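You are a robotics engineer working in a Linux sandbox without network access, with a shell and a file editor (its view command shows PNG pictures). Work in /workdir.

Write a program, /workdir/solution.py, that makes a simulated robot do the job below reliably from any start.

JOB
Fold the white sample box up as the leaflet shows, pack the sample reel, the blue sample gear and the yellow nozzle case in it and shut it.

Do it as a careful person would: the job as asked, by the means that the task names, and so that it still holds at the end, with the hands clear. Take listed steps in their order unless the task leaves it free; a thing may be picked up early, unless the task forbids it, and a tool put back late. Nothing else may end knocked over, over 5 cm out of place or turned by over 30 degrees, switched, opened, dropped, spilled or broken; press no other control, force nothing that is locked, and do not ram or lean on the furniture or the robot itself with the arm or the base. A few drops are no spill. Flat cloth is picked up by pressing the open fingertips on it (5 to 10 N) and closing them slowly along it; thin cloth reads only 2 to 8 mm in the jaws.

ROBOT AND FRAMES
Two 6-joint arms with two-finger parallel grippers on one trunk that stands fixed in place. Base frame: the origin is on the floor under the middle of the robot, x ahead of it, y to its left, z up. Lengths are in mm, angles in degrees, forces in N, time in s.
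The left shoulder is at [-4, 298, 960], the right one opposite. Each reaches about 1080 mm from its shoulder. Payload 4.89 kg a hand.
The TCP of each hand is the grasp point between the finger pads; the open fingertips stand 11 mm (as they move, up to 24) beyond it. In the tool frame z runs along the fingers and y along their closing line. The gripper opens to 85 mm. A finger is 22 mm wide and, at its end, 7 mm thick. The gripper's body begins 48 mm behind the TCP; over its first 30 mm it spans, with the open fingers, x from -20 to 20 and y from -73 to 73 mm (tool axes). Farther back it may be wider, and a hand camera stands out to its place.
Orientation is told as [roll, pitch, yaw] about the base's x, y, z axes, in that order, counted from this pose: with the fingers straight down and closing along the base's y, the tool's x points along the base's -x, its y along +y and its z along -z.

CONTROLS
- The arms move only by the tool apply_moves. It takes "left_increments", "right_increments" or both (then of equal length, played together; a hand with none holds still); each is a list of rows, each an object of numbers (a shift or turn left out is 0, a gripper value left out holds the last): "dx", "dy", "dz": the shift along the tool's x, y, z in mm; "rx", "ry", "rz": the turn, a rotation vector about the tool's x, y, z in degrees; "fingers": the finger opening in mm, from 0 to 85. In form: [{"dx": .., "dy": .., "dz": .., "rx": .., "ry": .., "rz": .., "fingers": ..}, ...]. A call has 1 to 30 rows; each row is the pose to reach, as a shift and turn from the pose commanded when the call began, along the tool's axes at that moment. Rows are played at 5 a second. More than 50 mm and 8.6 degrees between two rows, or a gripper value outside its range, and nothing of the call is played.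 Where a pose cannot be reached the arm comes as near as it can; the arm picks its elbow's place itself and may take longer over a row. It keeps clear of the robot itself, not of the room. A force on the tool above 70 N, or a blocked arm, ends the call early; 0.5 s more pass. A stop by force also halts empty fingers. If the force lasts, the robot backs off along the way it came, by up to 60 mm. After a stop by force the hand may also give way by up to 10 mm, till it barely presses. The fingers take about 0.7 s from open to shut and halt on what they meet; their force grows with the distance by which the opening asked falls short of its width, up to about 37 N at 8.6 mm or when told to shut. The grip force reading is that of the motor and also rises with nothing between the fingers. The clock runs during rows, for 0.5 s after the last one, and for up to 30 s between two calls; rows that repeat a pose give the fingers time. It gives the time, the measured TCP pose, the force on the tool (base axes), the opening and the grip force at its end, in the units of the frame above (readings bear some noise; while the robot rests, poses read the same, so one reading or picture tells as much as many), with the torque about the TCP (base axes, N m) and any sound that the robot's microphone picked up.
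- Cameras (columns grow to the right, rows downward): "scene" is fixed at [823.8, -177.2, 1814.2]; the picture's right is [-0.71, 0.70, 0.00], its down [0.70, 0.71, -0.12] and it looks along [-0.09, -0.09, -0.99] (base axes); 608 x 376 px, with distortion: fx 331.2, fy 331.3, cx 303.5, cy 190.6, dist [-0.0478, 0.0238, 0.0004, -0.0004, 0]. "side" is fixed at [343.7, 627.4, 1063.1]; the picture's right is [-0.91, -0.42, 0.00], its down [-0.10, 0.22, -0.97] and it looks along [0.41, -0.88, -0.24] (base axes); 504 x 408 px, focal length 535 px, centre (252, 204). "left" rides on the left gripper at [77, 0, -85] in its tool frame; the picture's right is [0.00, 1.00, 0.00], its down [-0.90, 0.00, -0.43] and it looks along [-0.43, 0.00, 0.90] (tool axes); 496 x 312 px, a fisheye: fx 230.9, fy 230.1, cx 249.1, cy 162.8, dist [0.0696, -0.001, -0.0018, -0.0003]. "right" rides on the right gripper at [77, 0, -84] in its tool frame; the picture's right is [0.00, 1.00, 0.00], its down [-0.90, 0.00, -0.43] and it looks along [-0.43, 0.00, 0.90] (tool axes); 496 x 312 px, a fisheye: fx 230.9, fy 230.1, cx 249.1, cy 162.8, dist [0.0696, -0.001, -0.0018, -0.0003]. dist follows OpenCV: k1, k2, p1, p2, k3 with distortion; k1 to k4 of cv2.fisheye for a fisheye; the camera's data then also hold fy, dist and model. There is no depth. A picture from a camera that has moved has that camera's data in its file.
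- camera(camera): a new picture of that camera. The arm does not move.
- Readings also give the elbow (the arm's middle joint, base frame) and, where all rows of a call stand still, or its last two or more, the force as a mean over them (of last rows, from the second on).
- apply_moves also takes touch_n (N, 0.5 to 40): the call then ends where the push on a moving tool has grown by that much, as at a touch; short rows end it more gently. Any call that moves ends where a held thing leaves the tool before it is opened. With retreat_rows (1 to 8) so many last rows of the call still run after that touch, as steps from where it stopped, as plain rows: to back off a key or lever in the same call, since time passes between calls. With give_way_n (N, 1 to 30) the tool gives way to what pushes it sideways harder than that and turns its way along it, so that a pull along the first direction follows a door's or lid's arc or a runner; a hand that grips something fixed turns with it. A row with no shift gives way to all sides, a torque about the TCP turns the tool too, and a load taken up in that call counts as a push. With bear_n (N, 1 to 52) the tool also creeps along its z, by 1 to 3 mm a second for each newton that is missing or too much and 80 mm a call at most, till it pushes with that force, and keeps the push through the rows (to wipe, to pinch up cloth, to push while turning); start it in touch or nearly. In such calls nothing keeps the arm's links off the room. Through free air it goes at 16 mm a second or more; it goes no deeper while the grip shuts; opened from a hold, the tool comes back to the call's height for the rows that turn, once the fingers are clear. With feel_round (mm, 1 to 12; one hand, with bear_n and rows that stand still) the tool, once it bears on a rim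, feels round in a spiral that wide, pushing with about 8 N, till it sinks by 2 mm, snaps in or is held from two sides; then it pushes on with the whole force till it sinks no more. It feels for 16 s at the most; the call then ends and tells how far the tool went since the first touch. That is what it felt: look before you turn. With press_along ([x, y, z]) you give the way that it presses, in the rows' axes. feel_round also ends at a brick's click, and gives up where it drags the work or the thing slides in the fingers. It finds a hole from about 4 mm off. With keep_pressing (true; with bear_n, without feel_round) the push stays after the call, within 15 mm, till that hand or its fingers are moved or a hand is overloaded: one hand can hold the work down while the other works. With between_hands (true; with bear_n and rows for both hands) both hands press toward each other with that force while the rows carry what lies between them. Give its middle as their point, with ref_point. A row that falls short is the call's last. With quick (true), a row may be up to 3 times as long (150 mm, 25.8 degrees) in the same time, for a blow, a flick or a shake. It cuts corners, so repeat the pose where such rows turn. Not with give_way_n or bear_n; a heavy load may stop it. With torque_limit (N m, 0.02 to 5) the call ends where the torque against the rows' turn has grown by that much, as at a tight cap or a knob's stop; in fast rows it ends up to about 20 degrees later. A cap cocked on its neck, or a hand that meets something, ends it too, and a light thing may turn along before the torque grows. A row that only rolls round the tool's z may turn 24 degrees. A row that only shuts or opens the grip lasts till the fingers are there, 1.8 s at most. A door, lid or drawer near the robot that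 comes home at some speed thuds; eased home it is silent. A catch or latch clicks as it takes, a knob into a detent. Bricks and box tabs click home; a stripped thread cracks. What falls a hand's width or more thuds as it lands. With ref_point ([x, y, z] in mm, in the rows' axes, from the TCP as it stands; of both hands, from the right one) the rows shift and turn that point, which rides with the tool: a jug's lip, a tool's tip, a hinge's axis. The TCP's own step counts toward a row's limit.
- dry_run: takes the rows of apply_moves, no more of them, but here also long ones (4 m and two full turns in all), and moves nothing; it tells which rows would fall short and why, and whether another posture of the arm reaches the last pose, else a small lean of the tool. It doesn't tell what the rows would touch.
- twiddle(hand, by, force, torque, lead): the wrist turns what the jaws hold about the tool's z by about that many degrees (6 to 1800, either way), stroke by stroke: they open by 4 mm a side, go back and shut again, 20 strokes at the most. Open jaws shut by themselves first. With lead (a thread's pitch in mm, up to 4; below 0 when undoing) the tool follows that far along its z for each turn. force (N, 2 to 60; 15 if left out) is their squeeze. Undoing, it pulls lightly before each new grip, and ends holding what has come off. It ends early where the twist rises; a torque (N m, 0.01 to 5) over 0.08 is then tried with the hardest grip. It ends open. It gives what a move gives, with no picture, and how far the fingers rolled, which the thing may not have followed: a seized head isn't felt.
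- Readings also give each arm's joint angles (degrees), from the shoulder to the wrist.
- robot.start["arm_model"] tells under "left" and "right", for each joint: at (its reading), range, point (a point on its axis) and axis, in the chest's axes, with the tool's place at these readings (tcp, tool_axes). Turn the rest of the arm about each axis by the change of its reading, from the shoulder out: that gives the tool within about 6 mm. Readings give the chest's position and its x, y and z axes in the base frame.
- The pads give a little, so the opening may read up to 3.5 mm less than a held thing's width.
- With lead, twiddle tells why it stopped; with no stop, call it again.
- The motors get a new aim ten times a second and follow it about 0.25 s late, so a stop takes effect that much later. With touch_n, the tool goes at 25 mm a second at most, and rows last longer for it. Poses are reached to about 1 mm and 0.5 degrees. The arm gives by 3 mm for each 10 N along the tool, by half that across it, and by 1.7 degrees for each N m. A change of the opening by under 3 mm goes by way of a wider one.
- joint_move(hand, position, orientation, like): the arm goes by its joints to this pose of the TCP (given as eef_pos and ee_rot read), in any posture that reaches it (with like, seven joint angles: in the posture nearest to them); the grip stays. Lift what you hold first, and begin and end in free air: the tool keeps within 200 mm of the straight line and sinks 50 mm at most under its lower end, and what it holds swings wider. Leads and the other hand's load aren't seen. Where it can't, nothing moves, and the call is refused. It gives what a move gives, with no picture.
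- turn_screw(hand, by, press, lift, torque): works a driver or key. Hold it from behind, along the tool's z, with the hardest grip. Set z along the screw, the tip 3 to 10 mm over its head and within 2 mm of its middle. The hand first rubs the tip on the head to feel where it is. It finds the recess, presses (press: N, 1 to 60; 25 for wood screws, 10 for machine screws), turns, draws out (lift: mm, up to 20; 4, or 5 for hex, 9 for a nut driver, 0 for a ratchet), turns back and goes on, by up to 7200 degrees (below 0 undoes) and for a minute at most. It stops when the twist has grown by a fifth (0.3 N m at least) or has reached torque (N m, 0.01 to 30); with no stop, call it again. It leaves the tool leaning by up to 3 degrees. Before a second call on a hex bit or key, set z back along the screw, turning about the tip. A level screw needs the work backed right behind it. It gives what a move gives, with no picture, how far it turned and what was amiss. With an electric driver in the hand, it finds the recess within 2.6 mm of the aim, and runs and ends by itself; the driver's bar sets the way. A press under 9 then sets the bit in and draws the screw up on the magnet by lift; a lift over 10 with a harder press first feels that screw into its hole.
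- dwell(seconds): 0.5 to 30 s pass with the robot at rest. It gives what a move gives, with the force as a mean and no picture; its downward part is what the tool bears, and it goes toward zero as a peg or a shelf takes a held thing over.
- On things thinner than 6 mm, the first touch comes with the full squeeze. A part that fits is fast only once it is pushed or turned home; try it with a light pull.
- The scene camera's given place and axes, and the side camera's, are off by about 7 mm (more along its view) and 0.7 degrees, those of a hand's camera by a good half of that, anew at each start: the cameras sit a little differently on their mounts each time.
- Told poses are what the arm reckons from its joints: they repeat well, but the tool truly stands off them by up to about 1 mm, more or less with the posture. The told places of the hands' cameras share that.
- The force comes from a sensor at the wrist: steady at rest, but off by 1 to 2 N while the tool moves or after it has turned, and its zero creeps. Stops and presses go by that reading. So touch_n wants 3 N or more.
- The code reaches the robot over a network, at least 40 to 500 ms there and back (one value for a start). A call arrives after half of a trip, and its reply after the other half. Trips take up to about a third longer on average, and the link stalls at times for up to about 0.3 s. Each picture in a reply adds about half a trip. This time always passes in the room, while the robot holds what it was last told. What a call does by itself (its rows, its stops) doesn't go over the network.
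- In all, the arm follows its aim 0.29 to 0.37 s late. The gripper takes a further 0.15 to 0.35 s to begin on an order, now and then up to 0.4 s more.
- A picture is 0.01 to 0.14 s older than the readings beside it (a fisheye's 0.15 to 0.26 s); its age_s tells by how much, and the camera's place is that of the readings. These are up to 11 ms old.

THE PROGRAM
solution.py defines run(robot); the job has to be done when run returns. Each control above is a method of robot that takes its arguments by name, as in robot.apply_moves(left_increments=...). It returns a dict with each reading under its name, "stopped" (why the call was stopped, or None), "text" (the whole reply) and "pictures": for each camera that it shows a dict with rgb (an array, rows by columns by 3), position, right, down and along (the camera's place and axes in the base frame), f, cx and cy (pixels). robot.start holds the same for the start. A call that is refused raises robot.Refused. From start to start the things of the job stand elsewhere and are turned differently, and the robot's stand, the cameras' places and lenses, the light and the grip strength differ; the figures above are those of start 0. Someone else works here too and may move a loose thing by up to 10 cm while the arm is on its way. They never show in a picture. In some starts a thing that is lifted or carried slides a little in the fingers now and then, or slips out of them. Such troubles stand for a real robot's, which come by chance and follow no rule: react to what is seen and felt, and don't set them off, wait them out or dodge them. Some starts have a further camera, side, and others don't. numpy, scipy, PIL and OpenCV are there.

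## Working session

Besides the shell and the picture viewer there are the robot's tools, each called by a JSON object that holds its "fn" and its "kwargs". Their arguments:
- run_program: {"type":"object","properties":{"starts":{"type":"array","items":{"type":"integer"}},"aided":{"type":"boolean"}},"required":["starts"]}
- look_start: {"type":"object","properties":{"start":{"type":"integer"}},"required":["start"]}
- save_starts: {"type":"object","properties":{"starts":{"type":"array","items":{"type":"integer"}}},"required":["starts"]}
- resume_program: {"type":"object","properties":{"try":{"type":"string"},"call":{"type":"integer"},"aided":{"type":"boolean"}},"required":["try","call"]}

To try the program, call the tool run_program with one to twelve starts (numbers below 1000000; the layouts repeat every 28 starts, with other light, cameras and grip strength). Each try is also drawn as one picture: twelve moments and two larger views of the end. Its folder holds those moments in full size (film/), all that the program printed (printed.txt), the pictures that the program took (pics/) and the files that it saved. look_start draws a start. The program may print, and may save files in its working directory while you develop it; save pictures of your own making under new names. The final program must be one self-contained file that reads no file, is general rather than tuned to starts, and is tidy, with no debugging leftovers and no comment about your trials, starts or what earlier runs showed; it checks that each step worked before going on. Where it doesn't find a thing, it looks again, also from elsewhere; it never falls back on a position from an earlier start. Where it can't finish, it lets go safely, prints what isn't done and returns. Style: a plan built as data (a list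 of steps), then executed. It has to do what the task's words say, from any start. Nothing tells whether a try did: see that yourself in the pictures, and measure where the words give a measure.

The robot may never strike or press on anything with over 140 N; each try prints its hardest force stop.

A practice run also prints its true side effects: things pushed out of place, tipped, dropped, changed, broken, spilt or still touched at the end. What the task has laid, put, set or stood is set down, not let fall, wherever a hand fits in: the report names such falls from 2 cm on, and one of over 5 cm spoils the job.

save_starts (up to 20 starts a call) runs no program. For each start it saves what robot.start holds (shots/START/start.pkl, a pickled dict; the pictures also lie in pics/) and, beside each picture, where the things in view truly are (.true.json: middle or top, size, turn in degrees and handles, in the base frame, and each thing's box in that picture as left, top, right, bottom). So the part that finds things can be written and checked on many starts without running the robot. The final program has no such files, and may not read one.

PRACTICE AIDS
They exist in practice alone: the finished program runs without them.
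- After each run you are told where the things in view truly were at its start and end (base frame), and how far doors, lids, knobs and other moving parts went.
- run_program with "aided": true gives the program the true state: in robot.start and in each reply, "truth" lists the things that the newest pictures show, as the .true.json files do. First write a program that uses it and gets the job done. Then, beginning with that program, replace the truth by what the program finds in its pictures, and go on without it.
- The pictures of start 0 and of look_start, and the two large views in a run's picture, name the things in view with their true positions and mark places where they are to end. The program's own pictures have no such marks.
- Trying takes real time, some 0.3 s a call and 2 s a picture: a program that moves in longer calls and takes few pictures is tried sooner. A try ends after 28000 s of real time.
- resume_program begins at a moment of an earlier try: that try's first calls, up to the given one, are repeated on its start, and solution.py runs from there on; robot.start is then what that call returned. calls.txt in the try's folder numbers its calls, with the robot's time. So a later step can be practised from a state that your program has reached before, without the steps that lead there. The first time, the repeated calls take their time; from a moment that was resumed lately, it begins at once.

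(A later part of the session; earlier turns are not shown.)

```bash
cd /workdir; cat lib1.py; cat st.py
```

```text
import numpy as np, pickle, cv2
from scipy.spatial.transform import Rotation as Rot
R0=np.diag([-1.,1,-1])
def Rx(a): return Rot.from_euler('x',a,degrees=True).as_matrix()
def Ry(a): return Rot.from_euler('y',a,degrees=True).as_matrix()
def Rz(a): return Rot.from_euler('z',a,degrees=True).as_matrix()
def rpy2R(r): return Rot.from_euler('xyz',r,degrees=True).as_matrix()@R0
def R2rpy(R): return Rot.from_matrix(R@R0).as_euler('xyz',degrees=True)
def V(*a): return np.array(a,float)
def sind(a): return np.sin(np.radians(a))
def cosd(a): return np.cos(np.radians(a))
def tiplen(w): return np.sqrt(57.5**2-(w/2-5.7)**2)-33
H=('left','right')
LOG=open('log.txt','a')
def log(*a): print(*a,file=LOG,flush=True)
AB={'left side':'LS','right side':'RS','left front ear':'LF','right front ear':'RF','left back ear':'LB','right back ear':'RB','front wall':'FW','wall top':'WT','inner wall':'IW','back wall':'BW','lid':'LID','left lid wing':'LW','right lid wing':'RW','lid flap':'FL'}
class Rig:
    def __init__(s,robot):
        s.r=robot; s.last=robot.start; s.cmd={}; s.n=0
        if 'left_eef_pos' not in s.last: s.last=robot.dwell(seconds=.5); s.n=1
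        s.O=np.zeros(3); s.B=np.eye(3)
        for h in H: s.sync(h)
    def truth(s): return {t['name'].replace('white sample box ',''):t for t in s.last.get('truth',[])}
    def boxtruth(s):
        T=s.truth(); b=T['white sample box']
        M={'left side':(-81,0),'right side':(81,0),'front wall':(0,-69.5),'back wall':(0,69.5)}
        A=[(0,0)]+[M[k] for k in M if k in T]; B=[b['centre'][:2]]+[T[k]['pivot'][:2] for k in M if k in T]
        if 'lid' in T and 'back wall' in T and abs(T['back wall']['now'])<3 and abs(T['lid']['now'])<3:
            A+=[(0,122.5),(0,188.7)];B+=[T['lid']['pivot'][:2],T['lid']['centre'][:2]]
        A=np.array(A)@[1,1j];B=np.array(B)@[1,1j]
        a=np.angle(np.sum((B-B.mean())*np.conj(A-A.mean()))); o=B.mean()-A.mean()*np.exp(1j*a)
        s.O=V(o.real,o.imag,740); s.B=Rz(np.degrees(a)); log('box',s.O.round(1),np.degrees(a).round(2))
    def meas(s,h): return np.array(s.last[h+'_eef_pos'],float),rpy2R(s.last[h+'_ee_rot'])
    def force(s,h): return s.B.T@np.array(s.last[h+'_force'])
    def sync(s,h):
        p,R=s.meas(h); f=R.T@np.array(s.last[h+'_force'])
        if np.linalg.norm(f)>2.5: p=p-R@(f*[.15,.15,.3])
        s.cmd[h]=(p,R)
    def at(s,h,pt=(0,0,24.2),cmd=False):
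        p,R=s.cmd[h] if cmd else s.meas(h); return s.B.T@(p+R@V(*pt)-s.O)
    def ori(s,h): return s.B.T@s.cmd[h][1]
    def pose(s,p,R,w=None,pt=(0,0,24.2)):
        R=s.B@R; return (s.O+s.B@V(*p)-R@V(*pt),R,w)
    quiet=False
    def ang(s,k):
        T=s.truth(); return next((T[n]['now'] for n in AB if AB[n]==k and n in T),None)
    def report(s,tag=''):
        if s.quiet and not any('reach' in k for k in s.last): return
        T=s.truth(); L=s.last
        extra=[l for l in L['text'].split('\n') if not l.startswith(('stops so','left_','right_','time','chest','left joints allow','right joints allow'))]
        b=T.get('white sample box',{})
        log(f"[{s.n}] {tag} t={L.get('time')}",*[f"{h[0].upper()} {s.at(h).round(1).tolist()} F{s.force(h).round(1).tolist()} w{L[h+'_width']}" for h in H],'|',' '.join(f"{AB[k]}={T[k]['now']:.0f}" for k in AB if k in T and abs(T[k]['now'])>.4),b.get('centre'),b.get('yaw'),b.get('tilt'),*[e[:150].replace('the force on the tool changed by as much as was asked; the commanded pose now lies on the row','TOUCH')[:110] for e in extra])
    def pic(s,*cams):
        for c in cams:
            r=s.r.camera(camera=c); s.n+=1
            if 'truth' in r: s.last['truth']=r['truth']
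        s.report('pic'); return r['pictures'][c]
    def move(s,left=None,right=None,step=40,tag='',**kw):
        P={h:([p] if isinstance(p,tuple) else list(p)) for h,p in (('left',left),('right',right)) if p is not None}
        n=max(map(len,P.values()))
        for h in P: P[h]+=[P[h][-1]]*(n-len(P[h]))
        rows={h:[] for h in P}; prev={h:s.cmd[h] for h in P}
        for i in range(n):
            D={h:(P[h][i][0]-prev[h][0],Rot.from_matrix(prev[h][1].T@P[h][i][1]).as_rotvec()) for h in P}
            m=int(max(max(1,np.ceil(np.linalg.norm(d)/step),np.ceil(np.degrees(np.linalg.norm(r))/8)) for d,r in D.values()))
            for h in P:
                for k in range(1,m+1): rows[h].append((prev[h][0]+D[h][0]*k/m,prev[h][1]@Rot.from_rotvec(D[h][1]*k/m).as_matrix(),P[h][i][2]))
                prev[h]=P[h][i]
        N=len(next(iter(rows.values())))
        s.check(rows,N,tag)
        for a in range(0,N,30):
            args={}
            for h in P:
                p0,Ra=s.cmd[h]; out=[]
                for p,R,w in rows[h][a:a+30]:
                    r=dict(zip(('dx','dy','dz','rx','ry','rz'),map(float,np.r_[Ra.T@(p-p0),Rot.from_matrix(Ra.T@R).as_rotvec(degrees=True)])))
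                    if w is not None: r['fingers']=float(w)
                    out.append(r)
                args[h+'_increments']=out; s.cmd[h]=(p,R)
            s.last=s.r.apply_moves(**args,**kw); s.n+=1
            short=any('reach' in k for k in s.last)
            if s.last['stopped'] or short or 'bear_n' in kw:
                for h in P: s.sync(h)
            s.report(tag)
            if s.last['stopped'] or short: return False
        return True
    def go(s,h,p,R=None,w=None,pt=(0,0,24.2),**kw):
        return s.move(**{h:s.pose(p,s.ori(h) if R is None else R,w,pt)},**kw)
    def rel(s,h,d,w=None,**kw):
        p,R=s.cmd[h]; return s.move(**{h:(p+s.B@V(*d),R,w)},**kw)
    def dwell(s,t): s.last=s.r.dwell(seconds=t); s.n+=1; s.report('dwell')
    def hold(s,h,n=20):
        s.rel(h,(0,0,-25),touch_n=4,tag='touch')
        p,R=s.cmd[h]
        s.move(**{h:[(p,R,None)]*6},bear_n=n,keep_pressing=True,press_along=list(R.T@V(0,0,-1)),tag='hold')

    def check(s,rows,N,tag):
        import kin
        q={h:np.array(s.last[h+'_joint angles'])[kin.J] for h in H}; best=(99,0)
        Bd={h:kin.body(h,q[h],s.last[h+'_width']) for h in H}
        for i in sorted(set(list(range(0,N,4))+[N-1])):
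            for h in rows:
                p,R,w=rows[h][i]; q[h],ok=kin.ik(h,p,R,q[h]); Bd[h]=kin.body(h,q[h],min(85,s.last[h+'_width']) if w is None else w)
            d,p=kin.clear(Bd['left'][::2],Bd['right'][::2])
            if d<best[0]: best=(d,s.B.T@(p-s.O))
        if best[0]<10: log('CLEAR',tag,round(best[0]),best[1].round())
from lib1 import *
Z=V(0,0,1)
def lean(d,a): return Rot.from_rotvec(np.cross(Z,d)*np.radians(a)).as_matrix()
X,Y=V(1,0,0),V(0,1,0)
def hold(g,h,xy,R,w=40,n=30,zs=80):
    pt=(0,0,tiplen(w))
    g.move(**{h:[g.pose((*xy,zs),R,w,pt),g.pose((*xy,14),R,w,pt)]}); g.hold(h,n)
def up(g,h,z=90):
    p=g.at(h,cmd=True); g.rel(h,(0,0,z-p[2]),step=20)
def fold(g,h,hinge,u,L,peak,yaw,r2=None,times=1,tilt=3,back=True,wait=0):
    """lift a flat panel's edge and fold it over"""
    hinge=V(*hinge,0); R=lean(-u,tilt)@Rz(yaw)@R0; pt=(-11*np.sign(R[:,0]@u),0,24.2)
    def P(r,z): return g.pose(hinge+u*r+Z*z,R,0,pt)
    q=g.quiet; g.quiet=True
    g.move(**{h:[P(L+6,80),P(L+6,6)]})
    g.move(**{h:P(L+6,-5)},touch_n=3,step=2)
    z=g.at(h,pt)[2]-1; f0=g.force(h)
    g.move(**{h:[P(L+5,z),P(L+2,z)]})
    for r in np.arange(L,L-12,-1.5):
        g.move(**{h:[P(r,z)]*3}); f=g.force(h)-f0
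        if f@u-.6*f[2]>2.5: break
    e=(g.at(h,pt)-hinge)@u; log('edge',round(r,1),round(e,1),f.round(1),round(z,1))
    hinge=hinge+u*(e-L); r=L-2; g.quiet=q
    g.move(**{h:[P((r-.08*a)*cosd(a),z+(r-.08*a)*sind(a)) for a in range(5,61,5)]},tag='lift')
    r2=r2 or L-11; hinge=hinge-2*u
    def push(a): return P(r2*cosd(a)+sind(a),z+2+r2*sind(a)-cosd(a))
    for i in range(times):
        g.move(**{h:[push(a) for a in list(range(70,peak,10))+[peak]]},tag='over')
        if wait: g.dwell(wait)
        if back: g.move(**{h:[push(a) for a in range(peak-10,69,-15)]+[push(70)]},tag='back')
def ear(g,h,sx,sy,R,peak=160,r=48,z=22):
    hinge=V(sx*84,sy*67.2,z)
    def P(a,dz=0):
        d=V(-sx*sind(a),sy*cosd(a),0); n=V(-sx*cosd(a),-sy*sind(a),0)
        sup=11*abs(R[:,0]@n)+7*abs(R[:,1]@n)
        return g.pose(hinge+r*d-n*(sup+1)+Z*dz,R,0)
    g.move(**{h:[P(-12,55),P(-12)]+[P(a) for a in list(range(0,peak,10))+[peak]]},tag='ear',step=25)
    g.move(**{h:[P(a) for a in range(peak-15,70,-15)]+[P(75),P(75,55)]},tag='earback',step=25)
def stage1(g):
    g.boxtruth()
    hold(g,'left',(0,50),lean(Y,35)@Rz(-90)@R0)
    fold(g,'right',(-81,-25),-X,53.3,146,0,times=2); up(g,'right'); g.boxtruth()
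    fold(g,'right',(81,-25),X,53.3,146,0,times=2); up(g,'right'); g.pic('scene'); g.boxtruth()
    for sx in (1,-1): ear(g,'right',sx,-1,R0)
    g.pic('side','scene')
def front(g,h='right',x=0):
    fold(g,h,(x,-125.2),-Y,55.3,120,90,back=False)
    g.pic('side')
    R=g.ori(h); pt=(-11,0,24.2)
    for y,z in ((-92,42),(-82,50),(-72,58),(-62,66),(-52,68)):
        g.go(h,(x,y,z),pt=pt,step=6)
    g.pic('side')
    for y,z in ((-42,62),(-38,54),(-36,46),(-36,38)):
        g.go(h,(x,y,z),pt=pt,step=6)
    g.pic('side')
    for y,z in ((-38,30),(-42,24),(-48,20),(-55,18),(-60,18),(-64,18)):
        g.go(h,(x,y,z),pt=pt,step=6)
    g.pic('side')
def rot2(r,a): return V(0,-r*cosd(a),r*sind(a))
def front(g,h='right',x=0):
    fold(g,h,(x,-127.6),-Y,52,105,90,back=False)
    R=g.ori(h); pt=(-11,0,24.2); H0=V(x,-69.5,-.5)
    P=lambda p:g.pose(p,R,0,pt)
    g.move(**{h:[P((x,-165,42)),P((x,-165,20)),P((x,-128,20))]},step=10)
    def L(a,b,d=21): return H0+rot2(58,a)+rot2(d,a+b)+rot2(1,a+b-90)
    for a in range(0,91,15):
        g.move(**{h:[P(L(max(a-7.5,0),100)),P(L(a,100))]},tag=f'roll{a}')
    g.pic('left')
    for b in (115,130): g.move(**{h:[P(L(90,b))]},tag=f'b{b}')
    g.move(**{h:[P(L(90,100)),P(L(75,90)),P(L(60,80)),P(L(45,60)),P((x,-135,65))]},step=10)
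    g.pic('left')
def lock(g,h='right',x=0):
    def P(y,z,w,l):
        return g.pose((x,y,z),lean(-Y,l)@R0,w,(0,w/2+2,tiplen(w)))
    def Q(z,w,l,y=-70.5):
        return g.pose((x,y,z),lean(-Y,l)@R0,w,(0,-w/2,tiplen(w)))
    g.move(**{h:P(-125,62,42,15)})
    for y in (-95,-75,-55,-40): g.move(**{h:P(y,60,42,15)},step=8)
    for z,w,l in ((46,42,15),(36,39,12),(28,34,8),(22,28,5),(19,20,2),(19,12,0),(19,0,0)):
        g.move(**{h:[Q(z,w,l)]*3},step=5)
        if w in (34,0): g.pic('left','right')
    g.move(**{h:[Q(19,20,0,-77)]*3},step=5)
```

```bash
cd /workdir; cat st2.py; cat kin.py
```

```text
from st import *
def rel(g,h,d,**kw):
    p,R=g.cmd[h]; t=(p+g.B@V(*d),R,kw.pop('w',None))
    for i in range(3):
        if g.move(**{h:t},**kw): break
def lift(g,h,z=100):
    rel(g,h,(0,0,35)); g.sync(h); rel(g,h,(0,0,z-g.at(h)[2]))
def ear(g,h,sx,sy,R,peak=168,r=48,z=22):
    hinge=V(sx*82,sy*67.2,z)
    def P(a,dz=0):
        d=V(-sx*sind(a),sy*cosd(a),0); n=V(-sx*cosd(a),-sy*sind(a),0)
        sup=11*abs(R[:,0]@n)+7*abs(R[:,1]@n)
        return g.pose(hinge+r*d-n*(sup+1)+Z*dz,R,0)
    g.move(**{h:[P(-55,55),P(-55)]+[P(a) for a in list(range(-40,peak,10))+[peak]]},tag='ear',step=25)
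    g.move(**{h:[P(a) for a in range(peak-15,70,-15)]+[P(75),P(75,55)]},tag='earback',step=25)
HL=lean(Y,35)@Rz(-90)@R0; HR=lean(-Y,35)@Rz(90)@R0
def A(g):
    g.boxtruth()
    g.move(left=g.pose((0,220,200),R0,0))
    g.move(right=g.pose((0,-120,200),HR,0))
    hold(g,'right',(0,-30),HR,0)
    for sx in (-1,1):
        fold(g,'left',(sx*81,20),sx*X,53.3,153,0,times=2); up(g,'left'); g.boxtruth()
    g.pic('scene')
    for sx in (1,-1): ear(g,'left',sx,1,R0,r=45)
    g.pic('side','scene')
def Bq(g):
    g.boxtruth()
    lift(g,'right'); g.go('right',(0,-160,100),R0)
    g.go('left',(0,20,110),HL)
    hold(g,'left',(0,10),HL,0); g.boxtruth()
    for sx in (1,-1): ear(g,'right',sx,-1,R0)
    g.pic('side','scene'); g.boxtruth(); h='right'; x=0
    fold(g,h,(x,-127.6),-Y,52,110,90,back=False)
    R=g.ori(h); pt=(-11,0,24.2); H0=V(x,-69.5,-.5)
    P=lambda p:g.pose(p,R,0,pt)
    g.move(**{h:[P((x,-165,42)),P((x,-165,20)),P((x,-128,20))]},step=10)
    def L(a,b,d=21): return H0+rot2(58,a)+rot2(d,a+b)+rot2(1,a+b-90)
    g.move(**{h:[P(L(a,100)) for a in np.arange(0,86,7)]},tag='roll')
    g.move(**{h:[P(L(75,90)),P(L(60,80)),P(L(45,60)),P((x,-140,65))]},step=10)
    g.pic('side'); g.boxtruth(); x=-35
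    def P(y,z,w,l): return g.pose((x,y,z),lean(-Y,l)@lean(-X,12)@R0,w,(0,w/2+2,tiplen(w)))
    def Q(z,w,l,y=-70.5): return g.pose((x,y,z),lean(-Y,l)@lean(-X,12)@R0,w,(0,-w/2,tiplen(w)))
    g.move(**{h:P(-135,62,42,15)})
    g.move(**{h:P(-40,60,42,15)},step=8)
    for z,w,l in ((46,42,15),(36,39,12),(28,34,8),(24,28,5),(22,20,2),(22,12,0),(22,7,0)):
        for i in range(2):
            if g.move(**{h:[Q(z,w,l)]*3},step=5): break
def C(g):
    lift(g,'left',100)
    RL=lean(X,10)@Rz(-180)@R0
    g.go('left',(60,80,110),Rz(-90)@R0,0); g.go('left',(60,80,110),RL,0); g.boxtruth()
    g.go('left',(45,-67,68),RL,0,pt=(11,0,24.2))
    g.hold('left',28); h='right'
    for w in (0,16):
        p,R=g.cmd[h]; g.move(right=[(p,R,w)]*4)
    g.dwell(1)
    lift(g,'left',100); g.go('left',(60,120,110),Rz(-90)@R0,0); g.go('left',(0,330,110),Rz(-90)@R0,0)
    lift(g,'right',110)
    g.pic('side','scene')
def D(g):
    g.boxtruth(); R=lean(-Y,25)@Rz(90)@R0
    g.go('right',(0,100,110),R,0)
    hold(g,'right',(0,140),R,0); g.boxtruth()
    fold(g,'left',(0,254.6),Y,47,172,-90,times=2); up(g,'left'); g.pic('scene'); g.boxtruth()
    g.go('left',(0,300,90),R0)
    for sx in (-1,1):
        g.go('left',(sx*130,280,90),R0)
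        fold(g,'left',(sx*77.5,218),sx*X,45,172,0,times=2); up(g,'left'); g.boxtruth()
    g.go('left',(0,330,110),Rz(-90)@R0,0)
    g.pic('side','scene')
def B1(g,peak=130):
    g.boxtruth()
    lift(g,'right'); g.go('right',(0,-160,100),R0)
    g.go('left',(0,20,110),HL)
    hold(g,'left',(0,10),HL,0); g.boxtruth()
    for sx in (1,-1): ear(g,'right',sx,-1,R0,peak)
    g.boxtruth(); h='right'; x=0
    fold(g,h,(x,-127.6),-Y,52,105,90,back=False)
    R=g.ori(h); pt=(-11,0,24.2); H0=V(x,-69.5,-.5)
    P=lambda p:g.pose(p,R,0,pt)
    g.move(**{h:[P((x,-165,42)),P((x,-165,20)),P((x,-128,20))]},step=10)
    def L(a,b,d=21): return H0+rot2(58,a)+rot2(d,a+b)+rot2(1,a+b-90)
    g.move(**{h:[P(L(a,97)) for a in np.arange(0,57,7)]},tag='roll')
    g.move(**{h:[P(L(45,70)),P((x,-145,55)),P((x,-165,55))]},step=10)
def B2(g,x=-40):
    g.boxtruth(); h='right'
    def P(p,w,l): return g.pose(p,lean(-Y,l)@lean(-X,18)@R0,w,(11,w/2+5,tiplen(w)))
    def Q(z,w,l,y=-70.5): return g.pose((x,y,z),lean(-Y,l)@lean(-X,18)@R0,w,(11,-w/2,tiplen(w)))
    H0=V(x,-69.5,0)
    g.move(**{h:[P((x,-150,55),42,15),P((x,-140,22),42,15)]})
    for a in (45,60,75,90): g.move(**{h:[P(H0+rot2(58,b)-Z*6-Y*2,42,15) for b in (a-10,a-5,a)]},step=8,tag=f'a{a}')
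    for y,z in ((-70,62),(-60,68),(-52,68),(-46,64),(-44,58),(-44,53)): g.move(**{h:P((x,y,z),42,15)},step=5)
    for z,w,l in ((46,42,15),(36,39,12),(28,34,8),(24,28,5),(22,20,2),(22,12,0),(22,7,0)):
        for i in range(2):
            if g.move(**{h:[Q(z,w,l)]*3},step=5): break
        if g.force(h)[2]>20: return
def B1(g,peak=165):
    g.boxtruth()
    lift(g,'right'); g.go('right',(0,-160,100),R0)
    g.go('left',(0,20,110),HL)
    hold(g,'left',(0,10),HL,0); g.boxtruth()
    for sx in (1,-1): ear(g,'right',sx,-1,R0,peak)
    g.boxtruth(); h='right'; x=0
    fold(g,h,(x,-127.6),-Y,52,100,90,back=False)
    g.go(h,(0,-185,45)); g.go(h,(0,-190,60),lean(-Y,15)@R0,36)
def B2(g,x=0,top=87,d=22):
    g.boxtruth(); h='right'; w=36
    def P(p,w=w,l=15): return g.pose(p,lean(-Y,l)@R0,w,(0,w/2+5,tiplen(w)-2))
    def Q(z,w,l,y=-70.5): return g.pose((x,y,z),lean(-Y,l)@R0,w,(0,-w/2,tiplen(w)))
    H0=V(x,-69.5,.5)
    def L(a,b): return H0+rot2(58,a)+rot2(d,a+b)+rot2(2.5,a+b-90)
    g.move(**{h:[P((x,-170,42)),P((x,-170,d)),P((x,-128,d))]},step=10)
    B=lambda a:np.interp(a,[0,30,65],[95,90,72])
    for A in (30,60,75,top): g.move(**{h:[P(L(a,B(a))) for a in np.linspace(A-(25 if A<70 else 8),A,5)]},tag=f'a{A}')
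    for b in (85,95,105,115,125): g.move(**{h:[P(L(top,b-5)),P(L(top,b))]},tag=f'b{b}')
    for z,w,l in ((32,30,10),(26,26,6),(22,20,2),(22,12,0),(22,7,0)):
        for i in range(2):
            if g.move(**{h:[Q(z,w,l)]*3},step=5): break
        if g.force(h)[2]>20: return
def B1b(g):
    g.boxtruth(); h='right'; x=0; R=lean(-Y,3)@Rz(90)@R0; pt=(-11,0,24.2); H0=V(x,-69.5,-.5)
    P=lambda p:g.pose(p,R,0,pt)
    g.move(**{h:[P((x,-175,60))]})
    g.move(**{h:[P((x,-175,42)),P((x,-175,20)),P((x,-128,20))]},step=10)
    def L(a,b,d=21): return H0+rot2(58,a)+rot2(d,a+b)+rot2(1,a+b-90)
    B=lambda a:np.interp(a,[0,30,70],[98,95,78])
    for A in (30,60,84): g.move(**{h:[P(L(a,B(a))) for a in np.linspace(A-24,A,5)]},tag=f'a{A}')
    g.move(**{h:[P(L(84,b)) for b in (85,92,100)]},tag='level')
    g.move(**{h:[P(L(84,75)),P(L(65,60)),P(L(45,45)),P((x,-140,62))]},step=10)
def B2(g,x=0,top=85,d=24):
    g.boxtruth(); h='right'; w=38
    def P(p,w=w,l=15): return g.pose(p,lean(-Y,l)@R0,w,(0,w/2+5,tiplen(w)-2))
    def Q(z,w,l,y=-70.5): return g.pose((x,y,z),lean(-Y,l)@R0,w,(0,-w/2,tiplen(w)))
    H0=V(x,-69.5,.5)
    def L(a,b): return H0+rot2(58,a)+rot2(d,a+b)+rot2(2.5,a+b-90)
    g.move(**{h:[P((x,-140,62))]})
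    g.move(**{h:[P(L(40,50))]},step=8)
    B=lambda a:np.interp(a,[40,85],[50,72])
    for A in (55,70,top): g.move(**{h:[P(L(a,B(a))) for a in np.linspace(A-10,A,3)]},tag=f'a{A}')
    for a,b in ((top,85),(top,97),(top+3,107),(top+5,117),(top+5,127)): g.move(**{h:[P(L(a,b-5)),P(L(a,b))]},tag=f'b{b}')
    for z,w,l in ((32,30,10),(26,26,6),(22,20,2),(22,12,0),(22,7,0)):
        for i in range(2):
            if g.move(**{h:[Q(z,w,l)]*3},step=5): break
        if g.force(h)[2]>20: return
def nudge(g,h,sx,y=-40):
    P=lambda x,z:g.pose((sx*(x+11),y,z),R0,0)
    g.move(**{h:[P(100,75),P(100,38)]}); g.move(**{h:P(76,38)},touch_n=3,step=3,tag='nudge'); g.move(**{h:[P(95,38),P(95,75)]},tag='nudged')
def B1(g):
    g.boxtruth(); h='right'
    for sx in (-1,1): nudge(g,h,sx)
    g.boxtruth()
    fold(g,h,(0,-127.6),-Y,52,100,90,back=False)
def C(g):
    h='right'; RR=lean(-X,18)@R0; g.boxtruth()
    rel(g,h,(0,0,0),w=18); g.sync(h)
    for i in range(2): g.go(h,(-38,-67.3,26),RR,18,step=8)
    g.move(right=[g.pose((-38,-67.3,26),RR,6)]*5)
    lift(g,'left',100)
    RL=lean(X,10)@Rz(-180)@R0
    g.go('left',(60,80,110),Rz(-90)@R0,0); g.go('left',(60,80,110),RL,0); g.boxtruth()
    g.go('left',(38,-66,68),RL,0,pt=(11,0,24.2))
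    g.hold('left',28)
    for w in (0,16):
        p,R=g.cmd[h]; g.move(right=[(p,R,w)]*4)
    g.dwell(5)
    lift(g,'left',100); g.go('left',(60,120,110),Rz(-90)@R0,0); g.go('left',(0,330,110),Rz(-90)@R0,0)
    lift(g,'right',110)
    g.pic('scene')
def D(g):
    g.boxtruth(); R=lean(-Y,25)@Rz(90)@R0
    g.go('right',(0,100,110),R,0)
    hold(g,'right',(0,140),R,0); g.boxtruth()
    fold(g,'left',(0,254.6),Y,47,170,-90,wait=8); up(g,'left'); g.pic('scene'); g.boxtruth()
    g.go('left',(0,300,90),R0)
    for sx in (-1,1):
        g.go('left',(sx*130,280,90),R0)
        fold(g,'left',(sx*77.5,212),sx*X,45,170,0,wait=8); up(g,'left'); g.boxtruth()
    g.go('left',(0,330,110),Rz(-90)@R0,0)
    g.pic('side','scene')
def r2(r,a): return V(0,r*cosd(a),r*sind(a))
def LP(a,b,s=132,off=0): return V(0,69.5,.5)+r2(53,a)+r2(s,a+b)+r2(off,a+b-90)
def E1(g):
    lift(g,'right',110); g.pic('scene'); g.boxtruth(); R=lean(-Y,30)@Rz(90)@R0
    g.go('right',(0,-5,110),R,0); hold(g,'right',(0,-5),R,0); g.boxtruth()
    def P(a,w,dz=0): return g.pose(LP(a,4*(a>0))+r2(32,102+a*.4)+r2(dz,102+a*.4),lean(-Y,12+a*.4)@R0,w)
    g.move(left=[P(0,30,40),P(0,30)]); g.move(left=[P(0,0)]*4)
    g.move(left=[P(a,0) for a in range(4,42,4)]); g.dwell(4)
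    g.move(left=[P(40,30)]*3)
    for i in range(2): g.move(left=[P(40,30,40)])
    g.go('left',(0,330,170),lean(Y,50)@Rz(90)@R0,0)
    g.pic('side','scene')
def E2(g):
    def P(a,b,l,s=112,off=1): return g.pose(LP(a,b,s,off),lean(Y,l)@Rz(90)@R0,0,(11,0,24.2))
    g.move(left=[P(8,0,65,190),P(10,0,65)])
    g.move(left=[P(a,0,min(65,110-a)) for a in range(15,61,5)])
    g.move(left=[P(a,5,min(65,110-a)) for a in range(65,91,5)]); g.dwell(8); g.pic('side')
    for b in (20,35,50):
        g.move(left=[P(90,b,10)],step=10)
        if b==20: 
            lift(g,'right',110); g.go('right',(0,-120,110)); g.go('right',(0,-72,30),pt=(-11,0,24.2))
    g.pic('side')
    for b in (60,70,80,88,92): g.move(left=[g.pose(LP(90,b,95,1),Rz(90)@R0,0,(-11,0,24.2))],step=8)
    g.dwell(8); g.pic('side')
    g.rel('left',(0,0,100),step=10); g.dwell(3); g.pic('side')
def PL(g,a,b,l,s=112,off=1): return g.pose(LP(a,b,s,off),lean(Y,l)@Rz(-90)@R0,0,(-11,0,24.2))
def E1(g):
    g.boxtruth(); lift(g,'right',110); g.pic('scene'); g.boxtruth()
    F=V(0,-70,0)
    def P(t,w,z=28): return g.pose(F+Rx(t)@V(0,3,z),Rx(t)@R0,w)
    g.move(right=[P(0,30,110)]); g.move(right=[P(0,30)]); g.move(right=[P(0,0)]*4)
    g.move(left=PL(g,10,0,55,190))
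    g.move(right=[P(t,0) for t in range(4,21,4)]); g.pic('side')
    g.move(left=PL(g,14,0,55,100),step=20)
    g.move(left=[PL(g,a,0,55,s) for a,s in zip(np.linspace(16,35,5),np.linspace(102,112,5))],right=[P(t,0) for t in (16,12,8,4,0)]); g.pic('side')
    g.move(left=[PL(g,a,8,55) for a in range(40,91,5)]); g.dwell(8); g.pic('side')
    g.move(left=[PL(g,a,0,55) for a in range(85,29,-5)]); g.pic('side')
    g.move(right=[P(0,30)]*3); lift(g,'right',110); g.pic('scene')
def E2(g):
    g.boxtruth(); R=lean(-Y,40)@Rz(90)@R0; pt=(-4,0,tiplen(50))
    g.go('right',(0,-110,100),R,50,pt); g.go('right',(0,-71.5,56),R,50,pt)
    g.move(left=[PL(g,a,3,55) for a in range(35,86,5)])
    g.move(left=[PL(g,86,0,42,27)],step=10); g.move(left=[PL(g,90,0,42,27)]); g.pic('side')
    for b in (15,30,45,60,70,80,90,100):
        g.move(left=[PL(g,92,c,42-c*.5,27) for c in (b-7,b)])
        if b in (45,80): g.pic('side')
    g.go('right',(0,-90,80),pt=pt); g.go('right',(0,-45,75),pt=(11,0,tiplen(50))); g.hold('right',10)
    g.dwell(10); g.pic('side')
    lift(g,'left',150); g.pic('side'); lift(g,'right',150); g.dwell(3); g.pic('side')
import numpy as np, pickle
from scipy.spatial.transform import Rotation as Rot
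from scipy.spatial import cKDTree
AM=pickle.load(open('/workdir/shots/0/start.pkl','rb'))['arm_model']
J=[0,1,3,4,5,6]; CH=np.array([0,0,960.])
def rod(a,t):
    K=np.array([[0,-a[2],a[1]],[a[2],0,-a[0]],[-a[1],a[0],0]]); return np.eye(3)+np.sin(t)*K+(1-np.cos(t))*K@K
M={h:dict(at=np.array(m['at'])[J],P=np.array(m['point'])[J],A=np.array(m['axis'])[J],tcp=np.array(m['tcp']),R=np.array(m['tool_axes']).T,rng=np.array(m['range'])[J]) for h,m in AM.items()}
def fk(h,q):
    m=M[h]; R=np.eye(3); t=CH.copy(); P=[];A=[]
    for i in range(6):
        P.append(R@m['P'][i]+t); A.append(R@m['A'][i])
        Q=rod(m['A'][i]/np.linalg.norm(m['A'][i]),np.radians(q[i]-m['at'][i])); t=t+R@(m['P'][i]-Q@m['P'][i]); R=R@Q
    return R@m['tcp']+t,R@m['R'],np.array(P),np.array(A)
def ik(h,p,R,q=None):
    q=np.array(M[h]['at'] if q is None else q,float)
    for i in range(60):
        t,Q,P,A=fk(h,q); e=np.r_[(p-t)/300,Rot.from_matrix(R@Q.T).as_rotvec()]
        if np.linalg.norm(e)<1e-3: break
        Jm=np.r_[np.cross(A,t-P).T/300,A.T]; d=np.linalg.solve(Jm.T@Jm+1e-3*np.eye(6),Jm.T@e)
        q=np.clip(q+np.degrees(d)*min(1,.3/np.abs(d).max()),M[h]['rng'][:,0],M[h]['rng'][:,1])
    return q,np.linalg.norm(e)<3e-3
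def caps(a,b,r):
    a,b=np.array(a,float),np.array(b,float); n=int(np.linalg.norm(b-a)/(r*.6))+2
    return np.c_[np.linspace(a,b,n),np.full(n,r)]
def hand(w):
    tip=np.sqrt(57.5**2-(w/2-5.7)**2)-33; S=[]; k=w/85; d=(55.5+7*k,-64-23.6*k)
    for s in(-1,1):
        for x in(-1,0,1):
            S+=[caps((7.5*x,s*(w/2+3.7),tip-3.7),(7.5*x,s*(w/2+3.7),tip-36),3.8),caps((7*x,s*(w/2+7),tip-38),(7*x,s*(w/2+25.5),tip-51),7),
                caps((13*x,s*(w/2+7.5),tip-44.5),(13*x,s*13.2,-77.5),7),caps((6*x,s*(w/2+25.5),tip-51),(6*x,s*d[0],d[1]),7),caps((6*x,s*30,-83.5),(6*x,s*d[0],d[1]),8)]
        S+=[caps((-17,s*28,-82),(17,s*28,-82),15)]
    S+=[caps((-17,0,-80),(17,0,-80),15),caps((0,0,-115),(0,0,-140),39),caps((0,0,-150),(0,0,-265),41),caps((-42,0,-85),(-42,0,-108),17),caps((38,0,-118),(75,0,-98),6)]
    for x in (-7,7): S+=[caps((82+x*.9,-14,-96+x*.43),(82+x*.9,14,-96+x*.43),15)]
    return np.concatenate(S)
def body(h,q,w):
    t,R,P,A=fk(h,q); Hd=hand(w); Hd[:,:3]=Hd[:,:3]@R.T+t
    wc=t-242*R[:,2]; n=(P[4]-P[3]); n/=np.linalg.norm(n); m=(P[4]-wc)/100
    e=P[2]+n*((P[1]-P[2])@n)
    return np.concatenate([Hd,caps(wc,P[4]+20*m,42),caps(P[4],P[3]-20*n,42),caps(P[3],P[2],39),caps(P[2],e+15*n,58),caps(e,P[1],48)])
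def clear(a,b):
    D=np.linalg.norm(a[:,None,:3]-b[None,:,:3],axis=2)-a[:,None,3]-b[None,:,3]; i,j=np.unravel_index(D.argmin(),D.shape)
    return D[i,j],(a[i,:3]+b[j,:3])/2
```

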